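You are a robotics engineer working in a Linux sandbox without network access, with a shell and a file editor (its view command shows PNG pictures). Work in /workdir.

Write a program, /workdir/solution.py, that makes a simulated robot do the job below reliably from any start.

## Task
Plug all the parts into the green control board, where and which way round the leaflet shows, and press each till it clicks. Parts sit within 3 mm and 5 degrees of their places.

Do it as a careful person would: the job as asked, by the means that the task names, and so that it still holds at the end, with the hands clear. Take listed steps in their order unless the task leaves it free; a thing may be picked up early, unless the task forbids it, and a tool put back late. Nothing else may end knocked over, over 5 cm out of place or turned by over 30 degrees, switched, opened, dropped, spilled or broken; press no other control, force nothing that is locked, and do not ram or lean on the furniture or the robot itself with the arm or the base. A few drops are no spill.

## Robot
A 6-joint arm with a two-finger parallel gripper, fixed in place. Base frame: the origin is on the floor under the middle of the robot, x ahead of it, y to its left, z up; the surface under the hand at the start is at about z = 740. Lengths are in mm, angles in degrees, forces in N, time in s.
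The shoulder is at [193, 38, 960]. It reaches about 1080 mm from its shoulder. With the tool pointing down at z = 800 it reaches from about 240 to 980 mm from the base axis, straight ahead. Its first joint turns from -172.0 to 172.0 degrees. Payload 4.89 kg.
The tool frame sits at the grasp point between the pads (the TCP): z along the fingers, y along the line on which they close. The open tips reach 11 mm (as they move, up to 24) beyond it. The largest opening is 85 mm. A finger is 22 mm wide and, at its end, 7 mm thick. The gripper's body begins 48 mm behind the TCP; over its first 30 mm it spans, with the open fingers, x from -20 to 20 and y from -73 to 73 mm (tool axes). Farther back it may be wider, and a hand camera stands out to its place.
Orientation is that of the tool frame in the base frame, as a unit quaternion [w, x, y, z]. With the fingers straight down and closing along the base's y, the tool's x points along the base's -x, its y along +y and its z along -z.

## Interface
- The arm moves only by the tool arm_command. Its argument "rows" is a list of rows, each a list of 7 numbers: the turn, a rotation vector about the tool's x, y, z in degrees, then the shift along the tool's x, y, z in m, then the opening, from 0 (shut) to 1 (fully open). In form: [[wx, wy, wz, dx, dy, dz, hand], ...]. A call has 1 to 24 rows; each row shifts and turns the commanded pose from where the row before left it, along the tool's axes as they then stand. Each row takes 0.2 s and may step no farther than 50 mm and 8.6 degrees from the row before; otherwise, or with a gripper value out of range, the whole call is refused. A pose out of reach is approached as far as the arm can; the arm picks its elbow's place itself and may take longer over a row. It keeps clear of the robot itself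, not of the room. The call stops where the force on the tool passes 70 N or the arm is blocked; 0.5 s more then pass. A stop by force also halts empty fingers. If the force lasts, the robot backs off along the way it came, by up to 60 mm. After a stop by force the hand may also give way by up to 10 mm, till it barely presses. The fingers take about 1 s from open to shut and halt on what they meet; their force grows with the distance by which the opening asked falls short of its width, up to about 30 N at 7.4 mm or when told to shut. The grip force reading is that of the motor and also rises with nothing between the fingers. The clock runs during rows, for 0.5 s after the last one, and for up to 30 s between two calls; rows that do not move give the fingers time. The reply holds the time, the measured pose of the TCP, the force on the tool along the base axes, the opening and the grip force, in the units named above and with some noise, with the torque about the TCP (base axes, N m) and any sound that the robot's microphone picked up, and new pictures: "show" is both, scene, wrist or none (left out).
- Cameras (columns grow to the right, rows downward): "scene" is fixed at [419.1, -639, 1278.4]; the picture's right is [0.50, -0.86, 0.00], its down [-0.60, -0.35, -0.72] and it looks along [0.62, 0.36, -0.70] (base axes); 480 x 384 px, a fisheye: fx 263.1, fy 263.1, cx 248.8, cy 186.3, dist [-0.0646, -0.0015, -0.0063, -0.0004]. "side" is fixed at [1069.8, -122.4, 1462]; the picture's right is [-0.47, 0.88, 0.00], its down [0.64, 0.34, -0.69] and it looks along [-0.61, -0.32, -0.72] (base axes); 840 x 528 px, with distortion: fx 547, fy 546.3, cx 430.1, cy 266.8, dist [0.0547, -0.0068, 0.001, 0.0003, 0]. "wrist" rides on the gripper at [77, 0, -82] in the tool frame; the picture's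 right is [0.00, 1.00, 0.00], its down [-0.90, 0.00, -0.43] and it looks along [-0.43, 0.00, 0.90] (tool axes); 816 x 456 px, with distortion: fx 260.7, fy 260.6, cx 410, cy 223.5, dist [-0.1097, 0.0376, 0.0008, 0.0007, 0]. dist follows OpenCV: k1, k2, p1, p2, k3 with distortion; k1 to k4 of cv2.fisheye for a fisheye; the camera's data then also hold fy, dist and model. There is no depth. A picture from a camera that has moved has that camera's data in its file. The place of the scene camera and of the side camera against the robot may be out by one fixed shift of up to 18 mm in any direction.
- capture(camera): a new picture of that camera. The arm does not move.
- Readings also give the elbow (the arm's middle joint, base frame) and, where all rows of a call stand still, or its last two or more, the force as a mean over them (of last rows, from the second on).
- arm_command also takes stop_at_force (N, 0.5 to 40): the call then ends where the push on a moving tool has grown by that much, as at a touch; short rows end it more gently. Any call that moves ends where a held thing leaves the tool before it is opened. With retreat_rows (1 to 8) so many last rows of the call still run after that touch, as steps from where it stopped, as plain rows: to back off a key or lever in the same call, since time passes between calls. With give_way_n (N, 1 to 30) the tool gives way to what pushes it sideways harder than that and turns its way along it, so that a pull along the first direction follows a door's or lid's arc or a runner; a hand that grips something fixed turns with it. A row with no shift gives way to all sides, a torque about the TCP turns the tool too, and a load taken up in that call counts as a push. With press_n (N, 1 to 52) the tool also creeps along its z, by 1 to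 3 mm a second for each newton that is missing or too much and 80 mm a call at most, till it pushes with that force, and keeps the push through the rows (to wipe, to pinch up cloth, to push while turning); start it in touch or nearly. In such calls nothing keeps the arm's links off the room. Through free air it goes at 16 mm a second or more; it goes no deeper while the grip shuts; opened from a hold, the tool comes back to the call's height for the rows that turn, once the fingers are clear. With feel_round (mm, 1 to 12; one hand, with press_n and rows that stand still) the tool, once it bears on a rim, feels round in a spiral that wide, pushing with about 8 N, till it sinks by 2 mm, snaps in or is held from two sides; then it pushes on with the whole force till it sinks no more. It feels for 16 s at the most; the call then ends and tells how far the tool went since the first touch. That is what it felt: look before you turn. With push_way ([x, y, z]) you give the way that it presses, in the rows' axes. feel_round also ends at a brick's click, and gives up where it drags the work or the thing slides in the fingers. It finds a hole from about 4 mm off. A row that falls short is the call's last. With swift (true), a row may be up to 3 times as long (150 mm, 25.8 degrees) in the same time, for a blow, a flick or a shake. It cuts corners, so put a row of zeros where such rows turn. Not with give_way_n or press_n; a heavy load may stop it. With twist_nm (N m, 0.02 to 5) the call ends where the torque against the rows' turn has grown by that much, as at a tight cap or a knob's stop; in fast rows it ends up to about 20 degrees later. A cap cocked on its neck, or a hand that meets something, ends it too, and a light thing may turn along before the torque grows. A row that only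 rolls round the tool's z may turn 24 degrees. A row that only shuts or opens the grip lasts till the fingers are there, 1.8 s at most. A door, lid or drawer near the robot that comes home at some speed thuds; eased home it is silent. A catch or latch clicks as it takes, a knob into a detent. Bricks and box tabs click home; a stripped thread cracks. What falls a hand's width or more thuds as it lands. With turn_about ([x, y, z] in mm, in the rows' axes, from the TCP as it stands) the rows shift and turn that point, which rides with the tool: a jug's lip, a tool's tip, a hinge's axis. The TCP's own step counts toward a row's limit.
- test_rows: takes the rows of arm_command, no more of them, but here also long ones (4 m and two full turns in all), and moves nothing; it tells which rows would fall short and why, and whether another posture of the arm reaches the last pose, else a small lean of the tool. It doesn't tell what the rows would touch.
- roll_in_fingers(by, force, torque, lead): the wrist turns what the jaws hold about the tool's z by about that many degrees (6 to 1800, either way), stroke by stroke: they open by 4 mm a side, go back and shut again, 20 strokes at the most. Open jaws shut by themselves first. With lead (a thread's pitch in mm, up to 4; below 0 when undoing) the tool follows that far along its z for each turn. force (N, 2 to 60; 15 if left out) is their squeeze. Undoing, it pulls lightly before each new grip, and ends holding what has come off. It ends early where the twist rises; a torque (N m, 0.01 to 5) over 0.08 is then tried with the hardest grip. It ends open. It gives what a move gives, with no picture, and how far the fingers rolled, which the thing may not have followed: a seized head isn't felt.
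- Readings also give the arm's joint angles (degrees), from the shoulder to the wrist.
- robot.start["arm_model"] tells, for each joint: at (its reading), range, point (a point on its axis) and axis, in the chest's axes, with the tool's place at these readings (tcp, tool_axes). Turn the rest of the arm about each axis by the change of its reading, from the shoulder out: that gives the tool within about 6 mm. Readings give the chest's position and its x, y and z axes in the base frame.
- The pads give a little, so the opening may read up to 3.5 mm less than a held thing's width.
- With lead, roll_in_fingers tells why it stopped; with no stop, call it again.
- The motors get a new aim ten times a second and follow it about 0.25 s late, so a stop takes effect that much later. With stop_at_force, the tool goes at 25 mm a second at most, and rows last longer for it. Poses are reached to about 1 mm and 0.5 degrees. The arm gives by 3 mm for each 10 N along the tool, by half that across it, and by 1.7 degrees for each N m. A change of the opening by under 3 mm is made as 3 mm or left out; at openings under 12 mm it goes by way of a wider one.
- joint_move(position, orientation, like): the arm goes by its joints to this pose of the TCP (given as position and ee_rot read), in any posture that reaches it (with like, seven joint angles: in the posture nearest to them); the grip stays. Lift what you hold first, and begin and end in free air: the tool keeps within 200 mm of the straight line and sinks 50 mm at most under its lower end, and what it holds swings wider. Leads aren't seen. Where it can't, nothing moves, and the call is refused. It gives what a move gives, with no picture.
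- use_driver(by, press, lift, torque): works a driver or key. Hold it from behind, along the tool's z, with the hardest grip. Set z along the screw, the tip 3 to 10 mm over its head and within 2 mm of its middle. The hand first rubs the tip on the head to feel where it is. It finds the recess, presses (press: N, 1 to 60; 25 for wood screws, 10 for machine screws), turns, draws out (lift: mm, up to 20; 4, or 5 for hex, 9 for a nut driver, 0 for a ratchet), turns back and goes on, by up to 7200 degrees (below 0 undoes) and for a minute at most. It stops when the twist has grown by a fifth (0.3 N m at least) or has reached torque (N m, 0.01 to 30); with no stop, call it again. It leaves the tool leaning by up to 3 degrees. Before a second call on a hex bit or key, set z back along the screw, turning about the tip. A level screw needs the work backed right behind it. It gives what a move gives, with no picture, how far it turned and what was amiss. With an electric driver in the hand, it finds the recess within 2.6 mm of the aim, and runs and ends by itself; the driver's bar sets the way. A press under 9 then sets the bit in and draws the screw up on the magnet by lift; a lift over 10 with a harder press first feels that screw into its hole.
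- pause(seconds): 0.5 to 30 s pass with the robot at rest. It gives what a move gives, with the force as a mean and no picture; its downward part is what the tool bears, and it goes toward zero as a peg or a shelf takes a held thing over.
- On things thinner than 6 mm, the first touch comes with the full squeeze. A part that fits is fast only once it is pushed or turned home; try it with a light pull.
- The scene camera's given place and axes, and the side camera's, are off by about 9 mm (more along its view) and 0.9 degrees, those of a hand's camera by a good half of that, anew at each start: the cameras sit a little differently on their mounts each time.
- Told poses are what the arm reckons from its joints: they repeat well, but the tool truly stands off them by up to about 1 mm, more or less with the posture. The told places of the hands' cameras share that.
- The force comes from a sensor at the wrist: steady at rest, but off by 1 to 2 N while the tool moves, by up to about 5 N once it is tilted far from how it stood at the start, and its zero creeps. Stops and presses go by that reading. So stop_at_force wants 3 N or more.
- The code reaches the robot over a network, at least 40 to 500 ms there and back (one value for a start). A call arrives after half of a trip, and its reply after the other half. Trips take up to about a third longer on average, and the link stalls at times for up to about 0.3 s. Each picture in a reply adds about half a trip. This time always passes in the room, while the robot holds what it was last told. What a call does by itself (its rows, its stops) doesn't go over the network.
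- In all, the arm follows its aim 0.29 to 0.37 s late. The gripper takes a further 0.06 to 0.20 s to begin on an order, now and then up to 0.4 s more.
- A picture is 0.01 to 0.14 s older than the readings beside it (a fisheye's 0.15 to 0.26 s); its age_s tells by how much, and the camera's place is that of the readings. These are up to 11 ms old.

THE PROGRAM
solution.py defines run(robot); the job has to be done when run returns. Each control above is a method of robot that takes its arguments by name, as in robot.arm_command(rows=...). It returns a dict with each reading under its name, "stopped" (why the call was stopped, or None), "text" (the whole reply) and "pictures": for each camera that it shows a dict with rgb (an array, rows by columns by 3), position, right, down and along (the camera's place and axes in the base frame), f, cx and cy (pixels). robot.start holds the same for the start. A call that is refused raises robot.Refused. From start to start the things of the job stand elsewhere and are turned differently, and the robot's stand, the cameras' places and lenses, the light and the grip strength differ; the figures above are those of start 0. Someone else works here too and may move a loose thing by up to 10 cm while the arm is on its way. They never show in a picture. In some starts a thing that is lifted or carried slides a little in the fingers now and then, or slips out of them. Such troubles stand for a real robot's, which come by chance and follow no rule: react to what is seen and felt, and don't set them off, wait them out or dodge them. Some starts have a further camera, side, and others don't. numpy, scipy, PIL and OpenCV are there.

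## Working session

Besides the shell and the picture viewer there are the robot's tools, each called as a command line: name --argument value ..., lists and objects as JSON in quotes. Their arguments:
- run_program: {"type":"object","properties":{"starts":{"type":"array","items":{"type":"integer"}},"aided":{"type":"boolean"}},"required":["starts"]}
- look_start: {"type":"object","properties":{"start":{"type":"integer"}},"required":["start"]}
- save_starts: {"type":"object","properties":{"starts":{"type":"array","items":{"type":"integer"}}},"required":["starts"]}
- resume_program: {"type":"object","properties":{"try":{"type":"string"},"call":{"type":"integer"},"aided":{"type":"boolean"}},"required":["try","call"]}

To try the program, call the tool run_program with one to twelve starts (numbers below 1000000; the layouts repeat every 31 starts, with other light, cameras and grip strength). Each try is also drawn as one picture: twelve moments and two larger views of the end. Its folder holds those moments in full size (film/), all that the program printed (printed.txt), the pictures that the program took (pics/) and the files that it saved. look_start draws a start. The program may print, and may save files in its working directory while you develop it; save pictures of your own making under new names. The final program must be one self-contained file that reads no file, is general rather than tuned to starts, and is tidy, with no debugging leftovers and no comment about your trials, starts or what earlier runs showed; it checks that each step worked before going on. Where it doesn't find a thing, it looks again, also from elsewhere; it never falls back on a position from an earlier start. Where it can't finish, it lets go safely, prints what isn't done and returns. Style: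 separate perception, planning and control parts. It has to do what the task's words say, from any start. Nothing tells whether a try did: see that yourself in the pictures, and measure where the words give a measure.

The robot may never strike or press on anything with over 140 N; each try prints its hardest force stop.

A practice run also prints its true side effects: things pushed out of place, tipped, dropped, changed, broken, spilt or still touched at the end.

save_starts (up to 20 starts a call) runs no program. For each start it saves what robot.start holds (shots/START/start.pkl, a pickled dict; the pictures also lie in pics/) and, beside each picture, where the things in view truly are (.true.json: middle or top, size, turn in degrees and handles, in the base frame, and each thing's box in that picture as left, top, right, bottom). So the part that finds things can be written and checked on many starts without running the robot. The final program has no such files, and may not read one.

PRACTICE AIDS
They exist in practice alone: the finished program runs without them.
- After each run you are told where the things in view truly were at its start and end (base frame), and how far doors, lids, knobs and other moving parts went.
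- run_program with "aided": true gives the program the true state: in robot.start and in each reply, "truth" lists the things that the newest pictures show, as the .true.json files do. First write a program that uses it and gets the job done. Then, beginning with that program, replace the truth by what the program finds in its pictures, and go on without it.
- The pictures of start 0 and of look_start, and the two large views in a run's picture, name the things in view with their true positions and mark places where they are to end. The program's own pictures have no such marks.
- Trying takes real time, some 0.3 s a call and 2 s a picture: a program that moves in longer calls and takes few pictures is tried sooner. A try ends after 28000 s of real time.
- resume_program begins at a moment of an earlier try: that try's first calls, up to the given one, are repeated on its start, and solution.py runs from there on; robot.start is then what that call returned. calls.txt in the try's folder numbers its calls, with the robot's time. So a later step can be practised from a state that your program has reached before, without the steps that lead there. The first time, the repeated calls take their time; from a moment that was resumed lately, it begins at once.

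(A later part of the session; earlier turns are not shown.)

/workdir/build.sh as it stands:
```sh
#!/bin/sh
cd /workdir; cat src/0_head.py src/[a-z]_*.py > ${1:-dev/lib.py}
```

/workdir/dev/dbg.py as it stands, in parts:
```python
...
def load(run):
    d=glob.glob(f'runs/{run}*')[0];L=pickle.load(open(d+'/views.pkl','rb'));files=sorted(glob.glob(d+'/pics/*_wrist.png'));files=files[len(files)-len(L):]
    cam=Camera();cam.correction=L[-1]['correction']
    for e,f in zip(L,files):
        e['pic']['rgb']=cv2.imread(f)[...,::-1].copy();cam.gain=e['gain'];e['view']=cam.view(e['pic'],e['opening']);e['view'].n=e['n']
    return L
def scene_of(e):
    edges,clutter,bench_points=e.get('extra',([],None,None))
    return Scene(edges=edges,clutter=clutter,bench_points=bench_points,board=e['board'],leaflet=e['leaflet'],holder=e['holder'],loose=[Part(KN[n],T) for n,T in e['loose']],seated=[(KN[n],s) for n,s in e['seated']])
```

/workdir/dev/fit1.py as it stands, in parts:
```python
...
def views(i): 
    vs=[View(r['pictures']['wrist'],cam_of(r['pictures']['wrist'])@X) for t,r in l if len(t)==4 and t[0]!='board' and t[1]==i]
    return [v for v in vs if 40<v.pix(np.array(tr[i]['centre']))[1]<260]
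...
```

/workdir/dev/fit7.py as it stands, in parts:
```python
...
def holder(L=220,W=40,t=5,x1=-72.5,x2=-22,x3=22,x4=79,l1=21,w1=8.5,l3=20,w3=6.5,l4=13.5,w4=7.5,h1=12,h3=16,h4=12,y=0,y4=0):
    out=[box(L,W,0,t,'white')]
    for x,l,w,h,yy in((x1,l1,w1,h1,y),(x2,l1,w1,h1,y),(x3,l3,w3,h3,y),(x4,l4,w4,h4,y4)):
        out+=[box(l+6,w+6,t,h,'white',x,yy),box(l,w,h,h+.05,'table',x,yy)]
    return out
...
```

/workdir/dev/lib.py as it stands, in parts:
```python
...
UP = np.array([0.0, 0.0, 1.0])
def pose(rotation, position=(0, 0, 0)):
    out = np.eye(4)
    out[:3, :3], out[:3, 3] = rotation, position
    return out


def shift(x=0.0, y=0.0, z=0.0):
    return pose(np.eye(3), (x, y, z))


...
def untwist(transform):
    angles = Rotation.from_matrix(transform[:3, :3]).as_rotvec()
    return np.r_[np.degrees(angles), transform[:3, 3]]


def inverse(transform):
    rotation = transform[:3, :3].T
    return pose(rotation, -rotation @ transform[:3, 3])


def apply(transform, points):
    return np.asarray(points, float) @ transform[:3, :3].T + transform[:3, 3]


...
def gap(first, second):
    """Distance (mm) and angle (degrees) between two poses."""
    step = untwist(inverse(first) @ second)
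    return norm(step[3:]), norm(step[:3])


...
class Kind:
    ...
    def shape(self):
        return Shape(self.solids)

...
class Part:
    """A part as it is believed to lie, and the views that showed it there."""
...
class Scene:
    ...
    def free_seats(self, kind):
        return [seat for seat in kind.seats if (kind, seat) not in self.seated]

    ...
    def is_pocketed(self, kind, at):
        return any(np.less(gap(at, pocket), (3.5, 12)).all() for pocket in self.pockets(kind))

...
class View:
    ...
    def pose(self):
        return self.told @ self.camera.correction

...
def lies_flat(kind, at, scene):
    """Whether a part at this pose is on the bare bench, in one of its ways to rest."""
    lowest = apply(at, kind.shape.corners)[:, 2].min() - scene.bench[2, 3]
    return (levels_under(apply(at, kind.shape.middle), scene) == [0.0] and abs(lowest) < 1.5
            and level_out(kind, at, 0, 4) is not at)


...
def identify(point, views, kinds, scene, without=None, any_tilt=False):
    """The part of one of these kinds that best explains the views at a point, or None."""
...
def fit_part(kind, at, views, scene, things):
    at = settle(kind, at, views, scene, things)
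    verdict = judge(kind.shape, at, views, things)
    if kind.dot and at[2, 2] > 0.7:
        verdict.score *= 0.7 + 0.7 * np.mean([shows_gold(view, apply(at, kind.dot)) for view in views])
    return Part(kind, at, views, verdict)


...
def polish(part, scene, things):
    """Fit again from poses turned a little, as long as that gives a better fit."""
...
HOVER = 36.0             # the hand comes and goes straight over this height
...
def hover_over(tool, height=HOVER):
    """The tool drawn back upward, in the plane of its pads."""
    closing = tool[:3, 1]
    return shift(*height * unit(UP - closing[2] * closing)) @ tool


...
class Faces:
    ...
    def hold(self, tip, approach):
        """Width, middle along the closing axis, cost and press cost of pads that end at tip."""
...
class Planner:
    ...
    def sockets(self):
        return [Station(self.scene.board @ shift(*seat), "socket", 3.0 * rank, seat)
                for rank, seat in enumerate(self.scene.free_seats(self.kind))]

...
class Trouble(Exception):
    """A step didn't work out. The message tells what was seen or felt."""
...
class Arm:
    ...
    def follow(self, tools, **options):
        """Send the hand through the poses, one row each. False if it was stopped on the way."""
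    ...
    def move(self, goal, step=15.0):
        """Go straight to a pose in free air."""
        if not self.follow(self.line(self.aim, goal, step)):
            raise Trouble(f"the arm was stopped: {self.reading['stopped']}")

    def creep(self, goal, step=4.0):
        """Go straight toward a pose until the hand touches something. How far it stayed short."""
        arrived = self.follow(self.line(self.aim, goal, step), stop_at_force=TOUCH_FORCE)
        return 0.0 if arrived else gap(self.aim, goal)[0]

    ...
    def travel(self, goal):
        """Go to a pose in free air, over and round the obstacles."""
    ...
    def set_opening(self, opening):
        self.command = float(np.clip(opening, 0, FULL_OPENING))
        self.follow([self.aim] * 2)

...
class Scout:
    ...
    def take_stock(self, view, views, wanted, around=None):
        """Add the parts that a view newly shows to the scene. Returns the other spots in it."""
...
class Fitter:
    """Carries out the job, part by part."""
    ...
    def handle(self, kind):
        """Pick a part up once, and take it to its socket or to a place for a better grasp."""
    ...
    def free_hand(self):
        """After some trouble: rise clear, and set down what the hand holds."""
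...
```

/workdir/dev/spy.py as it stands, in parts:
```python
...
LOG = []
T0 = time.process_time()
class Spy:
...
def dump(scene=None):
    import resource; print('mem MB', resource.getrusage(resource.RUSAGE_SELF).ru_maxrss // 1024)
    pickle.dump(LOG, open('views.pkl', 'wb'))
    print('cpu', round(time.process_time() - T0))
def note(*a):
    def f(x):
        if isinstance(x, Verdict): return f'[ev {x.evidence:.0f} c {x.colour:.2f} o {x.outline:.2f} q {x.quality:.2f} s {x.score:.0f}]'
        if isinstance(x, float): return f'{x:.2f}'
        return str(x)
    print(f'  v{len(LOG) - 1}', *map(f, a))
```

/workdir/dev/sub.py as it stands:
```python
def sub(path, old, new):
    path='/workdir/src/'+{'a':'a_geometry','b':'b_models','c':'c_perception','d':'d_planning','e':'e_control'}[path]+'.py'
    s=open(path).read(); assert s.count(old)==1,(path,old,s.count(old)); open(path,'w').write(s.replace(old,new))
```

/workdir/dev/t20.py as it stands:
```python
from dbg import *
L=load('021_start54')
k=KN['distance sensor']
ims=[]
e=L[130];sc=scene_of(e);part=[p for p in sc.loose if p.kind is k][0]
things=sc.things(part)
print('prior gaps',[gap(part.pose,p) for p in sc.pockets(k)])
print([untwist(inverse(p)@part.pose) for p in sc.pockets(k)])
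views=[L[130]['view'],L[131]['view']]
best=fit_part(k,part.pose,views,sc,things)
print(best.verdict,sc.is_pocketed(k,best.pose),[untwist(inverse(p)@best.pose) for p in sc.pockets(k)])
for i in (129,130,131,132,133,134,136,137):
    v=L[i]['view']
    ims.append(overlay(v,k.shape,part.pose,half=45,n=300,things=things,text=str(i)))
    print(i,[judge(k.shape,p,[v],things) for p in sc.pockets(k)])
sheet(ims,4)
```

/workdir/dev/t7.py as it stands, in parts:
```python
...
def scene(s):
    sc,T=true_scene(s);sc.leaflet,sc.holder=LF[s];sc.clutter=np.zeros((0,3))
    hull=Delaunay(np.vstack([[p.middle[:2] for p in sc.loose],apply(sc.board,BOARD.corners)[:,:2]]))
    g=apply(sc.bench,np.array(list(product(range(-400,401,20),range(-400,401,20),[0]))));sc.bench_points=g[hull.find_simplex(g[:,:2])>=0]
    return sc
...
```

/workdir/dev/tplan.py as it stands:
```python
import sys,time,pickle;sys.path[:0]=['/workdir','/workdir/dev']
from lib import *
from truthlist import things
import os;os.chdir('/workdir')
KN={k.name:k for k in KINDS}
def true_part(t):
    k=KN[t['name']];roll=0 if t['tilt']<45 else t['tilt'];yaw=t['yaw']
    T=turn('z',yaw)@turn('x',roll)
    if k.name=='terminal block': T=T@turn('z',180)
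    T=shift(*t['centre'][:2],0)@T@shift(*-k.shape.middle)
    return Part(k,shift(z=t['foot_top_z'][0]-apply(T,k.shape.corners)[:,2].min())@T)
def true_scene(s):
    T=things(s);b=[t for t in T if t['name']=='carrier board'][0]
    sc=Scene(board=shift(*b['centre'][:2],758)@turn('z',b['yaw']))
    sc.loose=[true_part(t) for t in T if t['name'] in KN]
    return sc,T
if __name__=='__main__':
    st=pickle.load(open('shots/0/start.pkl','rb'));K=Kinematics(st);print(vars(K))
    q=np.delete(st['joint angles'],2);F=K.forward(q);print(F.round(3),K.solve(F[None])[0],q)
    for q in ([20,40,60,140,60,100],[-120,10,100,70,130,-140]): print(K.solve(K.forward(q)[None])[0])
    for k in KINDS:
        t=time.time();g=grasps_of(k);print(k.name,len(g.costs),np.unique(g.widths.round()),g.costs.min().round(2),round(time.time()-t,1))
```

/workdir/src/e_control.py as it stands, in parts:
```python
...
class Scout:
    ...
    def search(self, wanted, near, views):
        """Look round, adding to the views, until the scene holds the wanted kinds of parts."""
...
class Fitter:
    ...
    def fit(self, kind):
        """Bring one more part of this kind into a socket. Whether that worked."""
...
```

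View /workdir/pics/m.png

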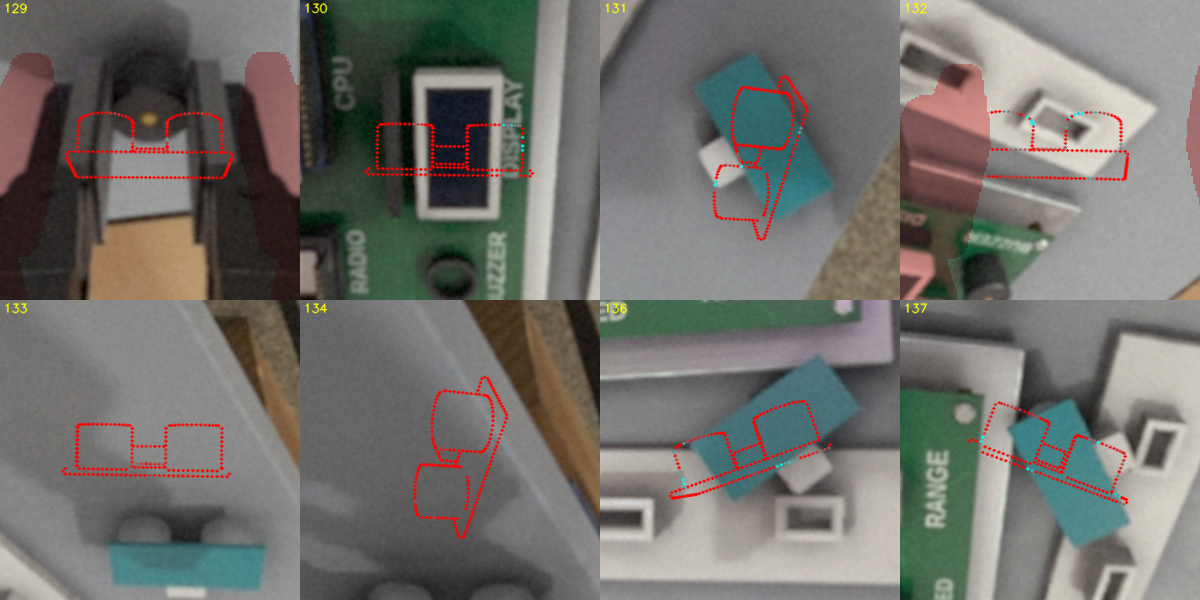

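```bash
cd /workdir && ls runs/021_start54/pics | wc -l; ls runs/021_start54/pics | head -5;  ls runs/021_start54/pics | tail -5; python3 -c "
import pickle;L=pickle.load(open('runs/021_start54/views.pkl','rb'));print(len(L));print([e['n'] for e in L][:10],[e['n'] for e in L][-5:])"; head -20 runs/021_start54/calls.txt; ls runs/021_start54/pics | tr '\n' ' '
```

```text
562
000_scene.json
000_scene.png
000_side.json
000_side.png
000_wrist.json
994_wrist.png
996_wrist.json
996_wrist.png
998_wrist.json
998_wrist.png
278
[2, 4, 6, 8, 10, 12, 14, 16, 18, 20] [975, 977, 979, 981, 983]
1 5.2 s arm_command
2 6.3 s arm_command
3 10.6 s arm_command
4 11.8 s arm_command
5 15.6 s arm_command
6 16.8 s arm_command
7 20.5 s arm_command
8 21.6 s arm_command
9 25.9 s arm_command
10 27.0 s arm_command
11 31.8 s arm_command
12 32.9 s arm_command
13 36.4 s arm_command
14 37.6 s arm_command
15 42.9 s arm_command
16 44.0 s arm_command
17 49.8 s arm_command
18 50.9 s arm_command
19 70.2 s arm_command
20 71.4 s arm_command
000_scene.json 000_scene.png 000_side.json 000_side.png 000_wrist.json 000_wrist.png 003_wrist.json 003_wrist.png 006_wrist.json 006_wrist.png 009_wrist.json 009_wrist.png 011_wrist.json 011_wrist.png 014_wrist.json 014_wrist.png 017_wrist.json 017_wrist.png 020_wrist.json 020_wrist.png 023_wrist.json 023_wrist.png 026_wrist.json 026_wrist.png 029_wrist.json 029_wrist.png 032_wrist.json 032_wrist.png 035_wrist.json 035_wrist.png 038_wrist.json 038_wrist.png 041_wrist.json 041_wrist.png 043_wrist.json 043_wrist.png 046_wrist.json 046_wrist.png 049_wrist.json 049_wrist.png 053_wrist.json 053_wrist.png 063_wrist.json 063_wrist.png 067_wrist.json 067_wrist.png 082_wrist.json 082_wrist.png 084_wrist.json 084_wrist.png 088_wrist.json 088_wrist.png 097_wrist.json 097_wrist.png 1000_wrist.json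 1000_wrist.png 1002_wrist.json 1002_wrist.png 1004_wrist.json 1004_wrist.png 1006_wrist.json 1006_wrist.png 1009_wrist.json 1009_wrist.png 100_wrist.json 100_wrist.png 1011_wrist.json 1011_wrist.png 1013_wrist.json 1013_wrist.png 1015_wrist.json 1015_wrist.png 1018_wrist.json 1018_wrist.png 1020_wrist.json 1020_wrist.png 1022_wrist.json 1022_wrist.png 1024_wrist.json 1024_wrist.png 1026_wrist.json 1026_wrist.png 1028_wrist.json 1028_wrist.png 1030_wrist.json 1030_wrist.png 1032_wrist.json 1032_wrist.png 1034_wrist.json 1034_wrist.png 1036_wrist.json 1036_wrist.png 1038_wrist.json 1038_wrist.png 1040_wrist.json 1040_wrist.png 1042_wrist.json 1042_wrist.png 1044_wrist.json 1044_wrist.png 1046_wrist.json 1046_wrist.png 1048_wrist.json 1048_wrist.png 1050_wrist.json 1050_wrist.png 117_wrist.json 117_wrist.png 120_wrist.json 120_wrist.png 122_wrist.json 122_wrist.png 131_wrist.json 131_wrist.png 134_wrist.json 134_wrist.png 154_wrist.json 154_wrist.png 157_wrist.json 157_wrist.png 160_wrist.json 160_wrist.png 168_wrist.json 168_wrist.png 174_wrist.json 174_wrist.png 183_wrist.json 183_wrist.png 185_wrist.json 185_wrist.png 187_wrist.json 187_wrist.png 197_wrist.json 197_wrist.png 200_wrist.json 200_wrist.png 209_wrist.json 209_wrist.png 211_wrist.json 211_wrist.png 215_wrist.json 215_wrist.png 221_wrist.json 221_wrist.png 225_wrist.json 225_wrist.png 240_wrist.json 240_wrist.png 243_wrist.json 243_wrist.png 246_wrist.json 246_wrist.png 256_wrist.json 256_wrist.png 260_wrist.json 260_wrist.png 274_wrist.json 274_wrist.png 276_wrist.json 276_wrist.png 278_wrist.json 278_wrist.png 284_wrist.json 284_wrist.png 290_wrist.json 290_wrist.png 292_wrist.json 292_wrist.png 294_wrist.json 294_wrist.png 296_wrist.json 296_wrist.png 298_wrist.json 298_wrist.png 311_wrist.json 311_wrist.png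 315_wrist.json 315_wrist.png 330_wrist.json 330_wrist.png 332_wrist.json 332_wrist.png 336_wrist.json 336_wrist.png 344_wrist.json 344_wrist.png 347_wrist.json 347_wrist.png 356_wrist.json 356_wrist.png 359_wrist.json 359_wrist.png 361_wrist.json 361_wrist.png 373_wrist.json 373_wrist.png 377_wrist.json 377_wrist.png 391_wrist.json 391_wrist.png 393_wrist.json 393_wrist.png 397_wrist.json 397_wrist.png 407_wrist.json 407_wrist.png 410_wrist.json 410_wrist.png 418_wrist.json 418_wrist.png 420_wrist.json 420_wrist.png 423_wrist.json 423_wrist.png 433_wrist.json 433_wrist.png 436_wrist.json 436_wrist.png 452_wrist.json 452_wrist.png 454_wrist.json 454_wrist.png 457_wrist.json 457_wrist.png 465_wrist.json 465_wrist.png 470_wrist.json 470_wrist.png 478_wrist.json 478_wrist.png 480_wrist.json 480_wrist.png 482_wrist.json 482_wrist.png 494_wrist.json 494_wrist.png 499_wrist.json 499_wrist.png 513_wrist.json 513_wrist.png 515_wrist.json 515_wrist.png 517_wrist.json 517_wrist.png 528_wrist.json 528_wrist.png 531_wrist.json 531_wrist.png 539_wrist.json 539_wrist.png 541_wrist.json 541_wrist.png 543_wrist.json 543_wrist.png 549_wrist.json 549_wrist.png 553_wrist.json 553_wrist.png 567_wrist.json 567_wrist.png 569_wrist.json 569_wrist.png 572_wrist.json 572_wrist.png 584_wrist.json 584_wrist.png 587_wrist.json 587_wrist.png 600_wrist.json 600_wrist.png 602_wrist.json 602_wrist.png 604_wrist.json 604_wrist.png 613_wrist.json 613_wrist.png 620_wrist.json 620_wrist.png 622_wrist.json 622_wrist.png 624_wrist.json 624_wrist.png 626_wrist.json 626_wrist.png 635_wrist.json 635_wrist.png 638_wrist.json 638_wrist.png 646_wrist.json 646_wrist.png 648_wrist.json 648_wrist.png 651_wrist.json 651_wrist.png 660_wrist.json 660_wrist.png 666_wrist.json 666_wrist.png 668_wrist.json 668_wrist.png 670_wrist.json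 670_wrist.png 672_wrist.json 672_wrist.png 674_wrist.json 674_wrist.png 676_wrist.json 676_wrist.png 678_wrist.json 678_wrist.png 680_wrist.json 680_wrist.png 690_wrist.json 690_wrist.png 693_wrist.json 693_wrist.png 706_wrist.json 706_wrist.png 708_wrist.json 708_wrist.png 710_wrist.json 710_wrist.png 713_wrist.json 713_wrist.png 715_wrist.json 715_wrist.png 718_wrist.json 718_wrist.png 721_wrist.json 721_wrist.png 723_wrist.json 723_wrist.png 726_wrist.json 726_wrist.png 732_wrist.json 732_wrist.png 736_wrist.json 736_wrist.png 741_wrist.json 741_wrist.png 746_wrist.json 746_wrist.png 752_wrist.json 752_wrist.png 758_wrist.json 758_wrist.png 763_wrist.json 763_wrist.png 768_wrist.json 768_wrist.png 772_wrist.json 772_wrist.png 774_wrist.json 774_wrist.png 776_wrist.json 776_wrist.png 778_wrist.json 778_wrist.png 780_wrist.json 780_wrist.png 782_wrist.json 782_wrist.png 784_wrist.json 784_wrist.png 786_wrist.json 786_wrist.png 788_wrist.json 788_wrist.png 790_wrist.json 790_wrist.png 793_wrist.json 793_wrist.png 795_wrist.json 795_wrist.png 797_wrist.json 797_wrist.png 801_wrist.json 801_wrist.png 803_wrist.json 803_wrist.png 805_wrist.json 805_wrist.png 807_wrist.json 807_wrist.png 810_wrist.json 810_wrist.png 812_wrist.json 812_wrist.png 814_wrist.json 814_wrist.png 816_wrist.json 816_wrist.png 818_wrist.json 818_wrist.png 820_wrist.json 820_wrist.png 822_wrist.json 822_wrist.png 824_wrist.json 824_wrist.png 826_wrist.json 826_wrist.png 829_wrist.json 829_wrist.png 831_wrist.json 831_wrist.png 833_wrist.json 833_wrist.png 835_wrist.json 835_wrist.png 837_wrist.json 837_wrist.png 839_wrist.json 839_wrist.png 841_wrist.json 841_wrist.png 843_wrist.json 843_wrist.png 845_wrist.json 845_wrist.png 847_wrist.json 847_wrist.png 849_wrist.json 849_wrist.png 851_wrist.json 851_wrist.png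 853_wrist.json 853_wrist.png 855_wrist.json 855_wrist.png 857_wrist.json 857_wrist.png 860_wrist.json 860_wrist.png 862_wrist.json 862_wrist.png 864_wrist.json 864_wrist.png 866_wrist.json 866_wrist.png 868_wrist.json 868_wrist.png 870_wrist.json 870_wrist.png 872_wrist.json 872_wrist.png 875_wrist.json 875_wrist.png 877_wrist.json 877_wrist.png 879_wrist.json 879_wrist.png 882_wrist.json 882_wrist.png 884_wrist.json 884_wrist.png 886_wrist.json 886_wrist.png 888_wrist.json 888_wrist.png 891_wrist.json 891_wrist.png 894_wrist.json 894_wrist.png 896_wrist.json 896_wrist.png 899_wrist.json 899_wrist.png 901_wrist.json 901_wrist.png 904_wrist.json 904_wrist.png 906_wrist.json 906_wrist.png 908_wrist.json 908_wrist.png 910_wrist.json 910_wrist.png 912_wrist.json 912_wrist.png 914_wrist.json 914_wrist.png 916_wrist.json 916_wrist.png 918_wrist.json 918_wrist.png 920_wrist.json 920_wrist.png 922_wrist.json 922_wrist.png 924_wrist.json 924_wrist.png 926_wrist.json 926_wrist.png 928_wrist.json 928_wrist.png 931_wrist.json 931_wrist.png 933_wrist.json 933_wrist.png 935_wrist.json 935_wrist.png 937_wrist.json 937_wrist.png 939_wrist.json 939_wrist.png 941_wrist.json 941_wrist.png 943_wrist.json 943_wrist.png 945_wrist.json 945_wrist.png 947_wrist.json 947_wrist.png 949_wrist.json 949_wrist.png 951_wrist.json 951_wrist.png 953_wrist.json 953_wrist.png 955_wrist.json 955_wrist.png 957_wrist.json 957_wrist.png 959_wrist.json 959_wrist.png 961_wrist.json 961_wrist.png 963_wrist.json 963_wrist.png 965_wrist.json 965_wrist.png 967_wrist.json 967_wrist.png 969_wrist.json 969_wrist.png 972_wrist.json 972_wrist.png 974_wrist.json 974_wrist.png 976_wrist.json 976_wrist.png 978_wrist.json 978_wrist.png 980_wrist.json 980_wrist.png 983_wrist.json 983_wrist.png 985_wrist.json 985_wrist.png 988_wrist.json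 988_wrist.png 990_wrist.json 990_wrist.png 992_wrist.json 992_wrist.png 994_wrist.json 994_wrist.png 996_wrist.json 996_wrist.png 998_wrist.json 998_wrist.png 
```

```bash
cd /workdir && sed -i "s|files=sorted(glob.glob(d+'/pics/\*_wrist.png'));|files=sorted(glob.glob(d+'/pics/*_wrist.png'),key=lambda f:int(os.path.basename(f).split('_')[0]));|" dev/dbg.py && python3 dev/t20.py
```

```text
prior gaps [(np.float64(3.5421921979190802), np.float64(179.71201630704616)), (np.float64(0.9998499025541746), np.float64(0.6657313667065025))]
[array([  0.11,  -0.93, 179.71,  -0.87,   3.42,  -0.26]), array([-0.6 , -0.07, -0.29,  0.87, -0.42, -0.26])]
Verdict(evidence=np.float64(-46.88368270926522), colour=np.float64(0.6600726600080951), outline=np.float64(0.6828393872369541), score=np.float64(0.8222498072936912)) True [array([   1.25,   -3.03, -178.73,   -0.86,    2.54,   -0.12]), array([ 1.94,  0.8 ,  1.24,  0.86,  0.46, -0.12])]
129 [Verdict(evidence=np.float64(-188.08401489257812), colour=np.float64(0.6309776902198792), outline=np.float64(0.18102442345108855), score=np.float64(0.31009572180290473)), Verdict(evidence=np.float64(-1505.083984375), colour=np.float64(0.24446426331996915), outline=np.float64(0.10464883471222719), score=np.float64(0.19144621827240896))]
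130 [Verdict(evidence=np.float64(-278.1014099121094), colour=np.float64(0.5847809910774231), outline=np.float64(0.20410987413933732), score=np.float64(0.3452173387049692)), Verdict(evidence=np.float64(-102.63038635253906), colour=np.float64(0.6469968557357788), outline=np.float64(0.6156407141857023), score=np.float64(0.7783342890141093))]
131 [Verdict(evidence=np.float64(-1353.70703125), colour=np.float64(0.3307967782020569), outline=np.float64(0.15431685722123958), score=np.float64(0.2471403246352946)), Verdict(evidence=np.float64(-179.0057830810547), colour=np.float64(0.5964674353599548), outline=np.float64(0.3139123845377198), score=np.float64(0.40324784387150575))]
132 [Verdict(evidence=np.float64(-668.15380859375), colour=np.float64(0.24035994708538053), outline=np.float64(0.10224862318959592), score=np.float64(0.21647933100915448)), Verdict(evidence=np.float64(-21.480682373046875), colour=np.float64(0.35836273431777954), outline=np.float64(0.4718632476724942), score=np.float64(0.4797186252944875))]
133 [Verdict(evidence=np.float64(-348.5191650390625), colour=np.float64(0.5622643828392029), outline=np.float64(0.10866415147192049), score=np.float64(0.25255760102758673)), Verdict(evidence=np.float64(24.302648544311523), colour=np.float64(0.6800534725189209), outline=np.float64(0.5896139348755898), score=np.float64(17.303399849033752))]
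134 [Verdict(evidence=np.float64(-1381.7940673828125), colour=np.float64(0.3245554566383362), outline=np.float64(0.1777738061455747), score=np.float64(0.24624305467929317)), Verdict(evidence=np.float64(-220.38389587402344), colour=np.float64(0.5997268557548523), outline=np.float64(0.3679822263727752), score=np.float64(0.47810267599868606))]
136 [Verdict(evidence=np.float64(-463.9363708496094), colour=np.float64(0.5366065502166748), outline=np.float64(0.06482233793031411), score=np.float64(0.223631897841176)), Verdict(evidence=np.float64(-265.64505004882807), colour=np.float64(0.5875799059867859), outline=np.float64(0.41072414293438836), score=np.float64(0.5045542675099307))]
137 [Verdict(evidence=np.float64(-357.7694396972656), colour=np.float64(0.5542114973068237), outline=np.float64(0.13706145126559865), score=np.float64(0.312359775391567)), Verdict(evidence=np.float64(28.680091857910156), colour=np.float64(0.6939092874526976), outline=np.float64(0.5311761799162968), score=np.float64(24.194858735969742))]
```

View /workdir/pics/m.png

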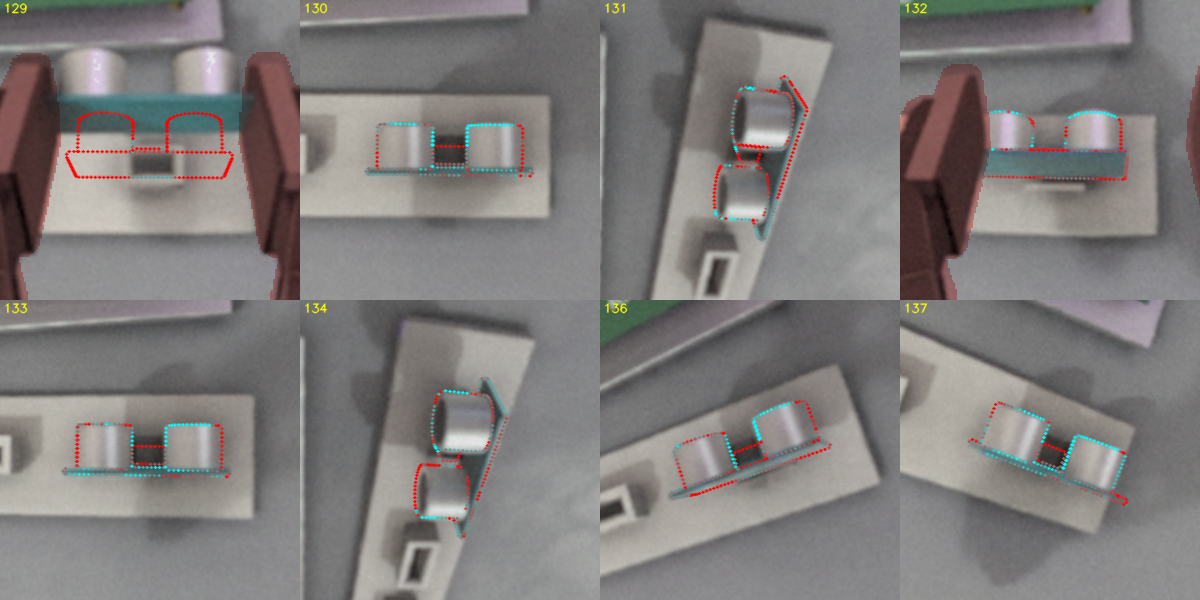

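```bash
cd /workdir && for d in runs/01[4-9]* runs/02*; do f=$d/printed.txt; [ -f $f ] && grep -B6 "left the tool\|slipped out" $f | grep "plan\|left the tool\|slipped" | sed "s|^|$(basename $d) |" | cut -c1-150; done; echo; for d in runs/01[4-9]* runs/02*; do grep -h " plan " $d/printed.txt; done | sed -E 's/ *v[0-9]+ plan //; s/ (socket|bench|pocket) \[([0-9]+).*/ \2/' | sort | uniq -c
```

```text
014_start1   v81 plan distance sensor socket [44.99] [1.43] [2.15] lean 49.39 then 35.00 tips 3.44
014_start1    #426 t966.4 {} heard=None went=None F=[0.7, 0.6, -0.6] w=14.7 :: stopped in row 14: the held thing left the tool; the commanded pose is 
014_start1 distance sensor: the part has slipped out of the fingers
016_start35   v29 plan radio module socket [29.7] [1.29] [1.4] lean 65.00 then 25.00 tips 0.60
016_start35    #137 t372.4 {} heard=None went=None F=[2.3, -0.3, 1.1] w=0.0 :: stopped in row 4: the held thing left the tool; the commanded pose is n
016_start35 radio module: the part has slipped out of the fingers
016_start37   v20 plan motor driver socket [17.8] [0.5] [0.26] lean 0.00 then 0.00 tips 7.54
016_start37    #81 t223.9 {} heard=None went=None F=[0.0, 0.1, 0.3] w=0.0 :: stopped in row 10: the held thing left the tool; the commanded pose is no
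016_start37 motor driver: the part has slipped out of the fingers
016_start37   v66 plan terminal block socket [20.6] [1.3] [0.84] lean 65.55 then 25.00 tips 1.01
016_start37    #339 t735.8 {} heard=None went=None F=[0.1, -2.2, -2.3] w=0.0 :: stopped in row 6: the held thing left the tool; the commanded pose is 
016_start37 terminal block: the part has slipped out of the fingers
017_start42   v15 plan processor module socket [19.7] [0.52] [0.28] lean 5.00 then 5.00 tips 8.82
017_start42    #49 t164.7 {} heard=None went=None F=[-0.7, 0.1, -0.2] w=0.0 :: stopped in row 6: the held thing left the tool; the commanded pose is n
017_start42 processor module: the part has slipped out of the fingers
017_start46   v27 plan radio module bench [29.7] [0.78] [0.63] lean 0.00 then 0.00 tips 3.43
017_start46    #132 t324.7 {} heard=None went=None F=[0.4, 0.2, 0.1] w=0.0 :: stopped in row 18: the held thing left the tool; the commanded pose is n
017_start46 radio module: the part has slipped out of the fingers
018_start47   v67 plan display module socket [39.6] [0.52] [0.2] lean 0.00 then 0.00 tips 8.50
018_start47    #343 t747.5 {} heard=None went=None F=[0.0, -0.5, -0.1] w=0.0 :: stopped in row 7: the held thing left the tool; the commanded pose is 
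018_start47 display module: the part has slipped out of the fingers
018_start48   v29 plan radio module bench [29.7] [0.78] [0.63] lean 0.00 then 0.00 tips 3.43
018_start48    #138 t316.6 {} heard=None went=None F=[0.1, -0.2, -0.4] w=0.0 :: stopped in row 1: the held thing left the tool; the commanded pose is 
018_start48 radio module: the part has slipped out of the fingers
018_start49   v80 plan terminal block socket [20.6] [1.15] [0.83] lean 55.55 then 35.00 tips 0.60
018_start49    #383 t772.5 {} heard=None went=None F=[-1.8, 0.5, 2.5] w=0.0 :: stopped in row 5: the held thing left the tool; the commanded pose is n
018_start49 terminal block: the part has slipped out of the fingers
018_start51   v30 plan radio module socket [29.7] [1.29] [1.4] lean 65.00 then 25.00 tips 0.60
018_start51    #134 t340.7 {} heard=None went=None F=[-0.8, -1.3, -0.3] w=0.0 :: stopped in row 14: the held thing left the tool; the commanded pose i
018_start51 radio module: the part has slipped out of the fingers
021_start54   v51 plan relay socket [18.79] [1.32] [1.43] lean 45.00 then 45.00 tips 2.51
021_start54    #245 t583.4 {} heard=None went=None F=[0.7, -2.5, 0.4] w=0.0 :: stopped in row 24: the held thing left the tool; the commanded pose is 
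021_start54 relay: the part has slipped out of the fingers
021_start54   v107 plan distance sensor pocket [44.99] [0.73] [1.58] lean 30.00 then 60.03 tips 2.18
021_start54    #560 t1248.7 {} heard=None went=None F=[1.0, -3.8, 0.5] w=22.0 :: stopped in row 22: the held thing left the tool; the commanded pose i
021_start54 distance sensor: the part has slipped out of the fingers
021_start54   v117 plan distance sensor socket [44.99] [1.25] [1.48] lean 65.00 then 25.00 tips 3.16
021_start54    #605 t1338.9 {} heard=None went=None F=[1.0, 3.2, 2.2] w=22.4 :: stopped in row 16: the held thing left the tool; the commanded pose is
021_start54 distance sensor: the part has slipped out of the fingers
021_start54    #949 t2241.4 {} heard=None went=None F=[0.9, 2.0, 2.1] w=0.0 :: stopped in row 11: the held thing left the tool; the commanded pose is 
021_start55   v60 plan terminal block bench [20.6] [1.07] [1.3] lean 30.55 then 60.00 tips 1.87
021_start55    #301 t670.8 {} heard=None went=None F=[-1.5, 0.9, 0.8] w=0.0 :: stopped in row 24: the held thing left the tool; the commanded pose is 
021_start55 terminal block: the part has slipped out of the fingers

     43 blade fuse 18
     30 buzzer 18
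      5 display module 29
     29 display module 39
      5 distance sensor 13
     43 distance sensor 44
     69 motor driver 17
      1 motor driver 23
     32 processor module 19
      5 processor module 47
     23 radio module 17
     45 radio module 29
      4 relay 15
     68 relay 18
      4 relay 22
     28 speed knob 19
      3 terminal block 12
      5 terminal block 19
     71 terminal block 20
```

```bash
cd /workdir && cat > /tmp/ed.py <<'E'
import sys; sys.path.insert(0,'/workdir/dev')
from sub import sub
sub('c','''def likeliest(parts):''','''def find_in_pocket(part, views, scene, things):
    """The part as it stands in a pocket of the holder close by, or None.

    Its outline decides this, as a pale part shows little colour against the white holder.
    """
    fits = [fit_part(part.kind, at, views, scene, things) for at in scene.pockets(part.kind)
            if norm(Part(part.kind, at).middle - part.middle) < 30]
    fits = [fit for fit in fits if scene.is_pocketed(fit.kind, fit.pose) and fit.verdict.outline > 0.42]
    return max(fits, key=lambda fit: fit.verdict.outline, default=None)


def likeliest(parts):''')
sub('e','''            best = fit_part(part.kind, part.pose, views[-3:], scene, things)
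            pocketed = (scene.is_pocketed(best.kind, best.pose) and best.verdict.outline > 0.45
                        and best.verdict.evidence > 0)
            if not pocketed:
                any_tilt |= len(kinds) == 1 and not lies_flat(part.kind, part.pose, scene)
                rival = identify(part.middle, views[-3:], kinds, scene, part, any_tilt)
                best = polish(likeliest([best, rival]), scene, things)
            note("study", best.kind.name, best.verdict, "up", best.pose[2, :3], "moved", gap(best.pose, part.pose)[0], pocketed)
''','''            best = pocketed = find_in_pocket(part, views[-3:], scene, things)
            if not pocketed:
                any_tilt |= len(kinds) == 1 and not lies_flat(part.kind, part.pose, scene)
                rivals = [fit_part(part.kind, part.pose, views[-3:], scene, things),
                          identify(part.middle, views[-3:], kinds, scene, part, any_tilt)]
                best = polish(likeliest(rivals), scene, things)
            note("study", best.kind.name, best.verdict, "up", best.pose[2, :3], "moved", gap(best.pose, part.pose)[0], bool(pocketed))
''')
sub('e','''                self.search(wanted, near, views)
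            seen = False
''','''                if not self.search(wanted, near, views):
                    scene.loose += [Part(kind, at) for at in scene.sockets(kind) + scene.pockets(kind)]
            seen = False
''')
sub('b','''    def pockets(self, kind):''','''    def sockets(self, kind):
        """The poses in which a part of this kind is home in a free socket."""
        return [self.board @ shift(*seat) for seat in self.free_seats(kind)]

    def pockets(self, kind):''')
E
python3 /tmp/ed.py; grep -n "def search" -A32 src/e_control.py
```

```text
306:    def search(self, wanted, near, views):
307-        """Look round, adding to the views, until the scene holds the wanted kinds of parts."""
308-        scene = self.scene
309-        grid = apply(scene.leaflet, list(product(range(-360, 361, 120), range(-480, 1, 110), [0])))
310-        grid = sorted(grid[scene.is_open(grid)], key=lambda point: norm(point - near))
311-        spots, visited = [], []
312-        for view in views:
313-            spots += self.take_stock(view, views, wanted)
314-        for _ in range(30):
315-            missing = Counter(wanted) - Counter(part.kind for part in scene.loose)
316-            spots = [(strength, point) for strength, point in spots if not self.explained(point)
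317-                     and all(norm(point - other) > 25 for other in visited)]
318-            strength, target = max(spots, key=lambda spot: spot[0] - norm(spot[1] - near) / 2500,
319-                                   default=(0, None))
320-            grid = [point for point in grid if all(norm(point - other) > 25 for other in visited)
321-                    and not any(v.resolution(point) > 0.8 and v.shows(point, 60) > 0.7 for v in views)]
322-            if not missing:
323-                return
324-            if strength < 0.42 and grid:
325-                target = grid[0]
326-            if target is None:
327-                return
328-            visited.append(target)
329-            try:
330-                views.append(self.look_at(target, 190, best_views(views, target, 2)))
331-            except Trouble:
332-                continue
333-            spots += self.take_stock(views[-1], views, wanted)
334-
335-    def explained(self, point):
336-        return any(norm(part.middle - point) < part.kind.shape.radius for part in self.scene.loose)
337-
338-    def take_stock(self, view, views, wanted, around=None):
```

```bash
cd /workdir && cat > /tmp/ed.py <<'E'
import sys; sys.path.insert(0,'/workdir/dev')
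from sub import sub
sub('e','''        """Look round, adding to the views, until the scene holds the wanted kinds of parts."""
''','''        """Look round, adding to the views, until the scene holds the wanted parts. Whether it does."""
''')
sub('e','''        for _ in range(30):
            missing = Counter(wanted) - Counter(part.kind for part in scene.loose)
            spots =''','''        while scene.lacking(wanted) and len(visited) < 30:
            spots =''')
sub('e','''            if not missing:
                return
            if strength < 0.42 and grid:
                target = grid[0]
            if target is None:
                return
''','''            if strength < 0.42 and grid:
                target = grid[0]
            if target is None:
                break
''')
sub('e','''            spots += self.take_stock(views[-1], views, wanted)

''','''            spots += self.take_stock(views[-1], views, wanted)
        return not scene.lacking(wanted)

''')
sub('e','''                missing = list(Counter(wanted) - Counter(other.kind for other in scene.loose))
''','''                missing = scene.lacking(wanted)
''')
sub('e','''            if sum(part.kind is kind for part in scene.loose) < len(wanted):
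''','''            if scene.lacking(wanted):
''')
sub('b','''    def free_seats(self, kind):''','''    def lacking(self, wanted):
        """The kinds in this list of which fewer loose parts are known than it holds."""
        return list(Counter(wanted) - Counter(part.kind for part in self.loose))

    def free_seats(self, kind):''')
sub('e','''            arm.move(hover_over(tool, 28))
            short = arm.creep(hover_over(tool, 3)) or arm.creep(hover_over(tool, -4), 0.8) - 7
            note("set down", station.role, short + 3)
            if short > 3 and hold.imprint:
                self.scene.clutter = np.vstack([self.scene.clutter, station.pose[:3, 3] + 20 * UP])
''','''            if hold.imprint:
                arm.move(hover_over(tool, 28))
            if not arm.creep(hover_over(tool, 3)):
                arm.creep(hover_over(tool, -4 if hold.imprint else -HOVER), 0.8)
            note("set down", station.role, (arm.tool - tool)[2, 3])
            if hold.imprint and (arm.tool - tool)[2, 3] > 6:
                hold.imprint = None
                self.scene.clutter = np.vstack([self.scene.clutter, station.pose[:3, 3] + 20 * UP])
''')
sub('e','''            try:
                self.handle(kind)
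            except Trouble as trouble:
                print(f"{kind.name}: {trouble}")
                self.free_hand()
''','''            try:
                self.handle(kind)
            except Trouble as trouble:
                print(f"{kind.name}: {trouble}")
                self.free_hand()
                if isinstance(trouble, Lost) or self.arm.hold is not None:
                    return False
''')
sub('e','''            raise Trouble("it wasn't found")''','''            raise Lost("it wasn't found")''')
sub('e','''@dataclass
class Hold:''','''class Lost(Trouble):
    """A part is nowhere to be seen."""


@dataclass
class Hold:''')
sub('e','HANDLINGS = 8 ','HANDLINGS = 12')
E
python3 /tmp/ed.py && ./build.sh && cat > dev/t21.py <<'E'
from dbg import *
k=KN['distance sensor']
for run,sets in (('021_start54',((130,131),(133,134),(136,137))),('016_start58',((81,82),(84,85),(96,97),(99,100)))):
    L=load(run)
    for new in sets:
        e=L[new[0]];sc=scene_of(e);part=[p for p in sc.loose if p.kind is k][0]
        things=sc.things(part)
        f=find_in_pocket(part,[L[i]['view'] for i in new],sc,things)
        print(run,new,f and f.verdict, f and min([untwist(inverse(p)@f.pose) for p in sc.pockets(k)],key=norm))
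        print('   all',[round(fit_part(k,p,[L[i]['view'] for i in new],sc,things).verdict.outline,2) for p in sc.pockets(k)])
E
python3 dev/t21.py; cat dev/m_all.py mk.sh
```

```text
021_start54 (130, 131) Verdict(evidence=np.float64(-38.972388081643736), colour=np.float64(0.6584354067727392), outline=np.float64(0.6818272175233198), score=np.float64(0.8102845833524495)) [1.86 1.09 1.24 0.71 0.44 0.11]
   all [np.float64(0.2), np.float64(0.68)]
021_start54 (133, 134) Verdict(evidence=np.float64(-12.679533736157078), colour=np.float64(0.6776557375471836), outline=np.float64(0.6647404184765896), score=np.float64(24.281180232124917)) [ 2.11 -0.08  0.99  1.17  0.67  0.04]
   all [np.float64(0.18), np.float64(0.66)]
021_start54 (136, 137) Verdict(evidence=np.float64(-70.20518425483303), colour=np.float64(0.661497503701477), outline=np.float64(0.5714834841330947), score=np.float64(6.865829175636486)) [-0.45  0.35  0.43  1.   -0.41  0.27]
   all [np.float64(0.13), np.float64(0.57)]
016_start58 (81, 82) Verdict(evidence=np.float64(161.7746485810381), colour=np.float64(0.6702097515932778), outline=np.float64(0.7800868324435428), score=np.float64(151.4113954165914)) [ 2.85  0.11  0.09 -0.02  1.67  0.03]
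   all [np.float64(0.52), np.float64(0.78)]
016_start58 (84, 85) Verdict(evidence=np.float64(147.90552838050428), colour=np.float64(0.6871162557942982), outline=np.float64(0.769071367792115), score=np.float64(140.22465112455913)) [ 2.46 -0.29  0.05  0.17  1.51  0.2 ]
   all [np.float64(0.45), np.float64(0.77)]
016_start58 (96, 97) Verdict(evidence=np.float64(146.22847644487197), colour=np.float64(0.6588327484817708), outline=np.float64(0.7996604858952733), score=np.float64(159.20272917866095)) [ 0.78  0.58  0.72 -0.09  1.    0.37]
   all [np.float64(0.44), np.float64(0.8)]
016_start58 (99, 100) Verdict(evidence=np.float64(160.1284221450222), colour=np.float64(0.6771721475249721), outline=np.float64(0.727598343330709), score=np.float64(166.23635643323973)) [1.36 0.05 0.54 0.23 1.21 0.39]
   all [np.float64(0.4), np.float64(0.73)]
_fit = Fitter.fit
def fit(self, kind):
    print('==', kind.name, 'call', self.arm.robot.n, 't', self.arm.reading['time_s'], 'loose', len(self.scene.loose), 'cpu', round(time.process_time() - T0))
    if not _fit(self, kind): raise SystemExit
    return True
Fitter.fit = fit
_run = run
def run(robot):
    try: _run(Spy(robot))
    except SystemExit: print('GAVE UP')
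    finally:
        print(' ' * 3000)
        dump(); print('DONE', len(LOG[-1]['seated']))
#!/bin/sh
cd /workdir; ./build.sh; cat dev/lib.py dev/spy.py dev/$1.py > solution.py; python3 -c "import ast;ast.parse(open('solution.py').read())"
```

```bash
cd /workdir && cat > dev/m_drop.py <<'E'
_fit = Fitter.fit
def fit(self, kind):
    print('==', kind.name, 'call', self.arm.robot.n, 't', self.arm.reading['time_s'], 'loose', len(self.scene.loose), 'cpu', round(time.process_time() - T0))
    if not _fit(self, kind): raise SystemExit
    return True
Fitter.fit = fit
RNG = [None]; DROPPED = set()
_arrive = Fitter.arrive
def arrive(self, station):
    tool = _arrive(self, station); arm = self.arm; rng = RNG[0]
    key = (arm.hold.kind.name, len(self.scene.seated))
    if station.role == 'socket' and key not in DROPPED:
        DROPPED.add(key)
        if rng.random() < 0.4:
            if rng.random() < 0.3:
                h = arm.hold.kind.entry + rng.uniform(3, 25); goal = shift(z=h) @ tool; arm.move(goal, 8); how = f'over socket {h:.0f}'
            else:
                d = np.r_[rng.uniform(-60, 60, 2), rng.uniform(10, 40)]; how = f'aside {d}'
                arm.travel(shift(*d) @ arm.aim)
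            print('DROP', arm.hold.kind.name, how, 'at', apply(inverse(self.scene.board) @ arm.tool @ arm.hold.in_tool, arm.hold.kind.shape.middle), 'call', arm.robot.n)
            width, arm.hold = arm.hold.width, None
            arm.set_opening(width + 14); arm.follow([arm.aim] * 2)
            arm.move(hover_over(arm.aim, 40))
            raise Trouble('dropped on purpose')
    return tool
Fitter.arrive = arrive
_run = run
def run(robot):
    RNG[0] = np.random.default_rng(int(robot.start['pictures']['wrist']['rgb'].sum()))
    try: _run(Spy(robot))
    except SystemExit: print('GAVE UP')
    finally:
        print(' ' * 3000)
        dump(); print('DONE', len(LOG[-1]['seated']))
E
./mk.sh m_drop
```

```text
(no output)
```

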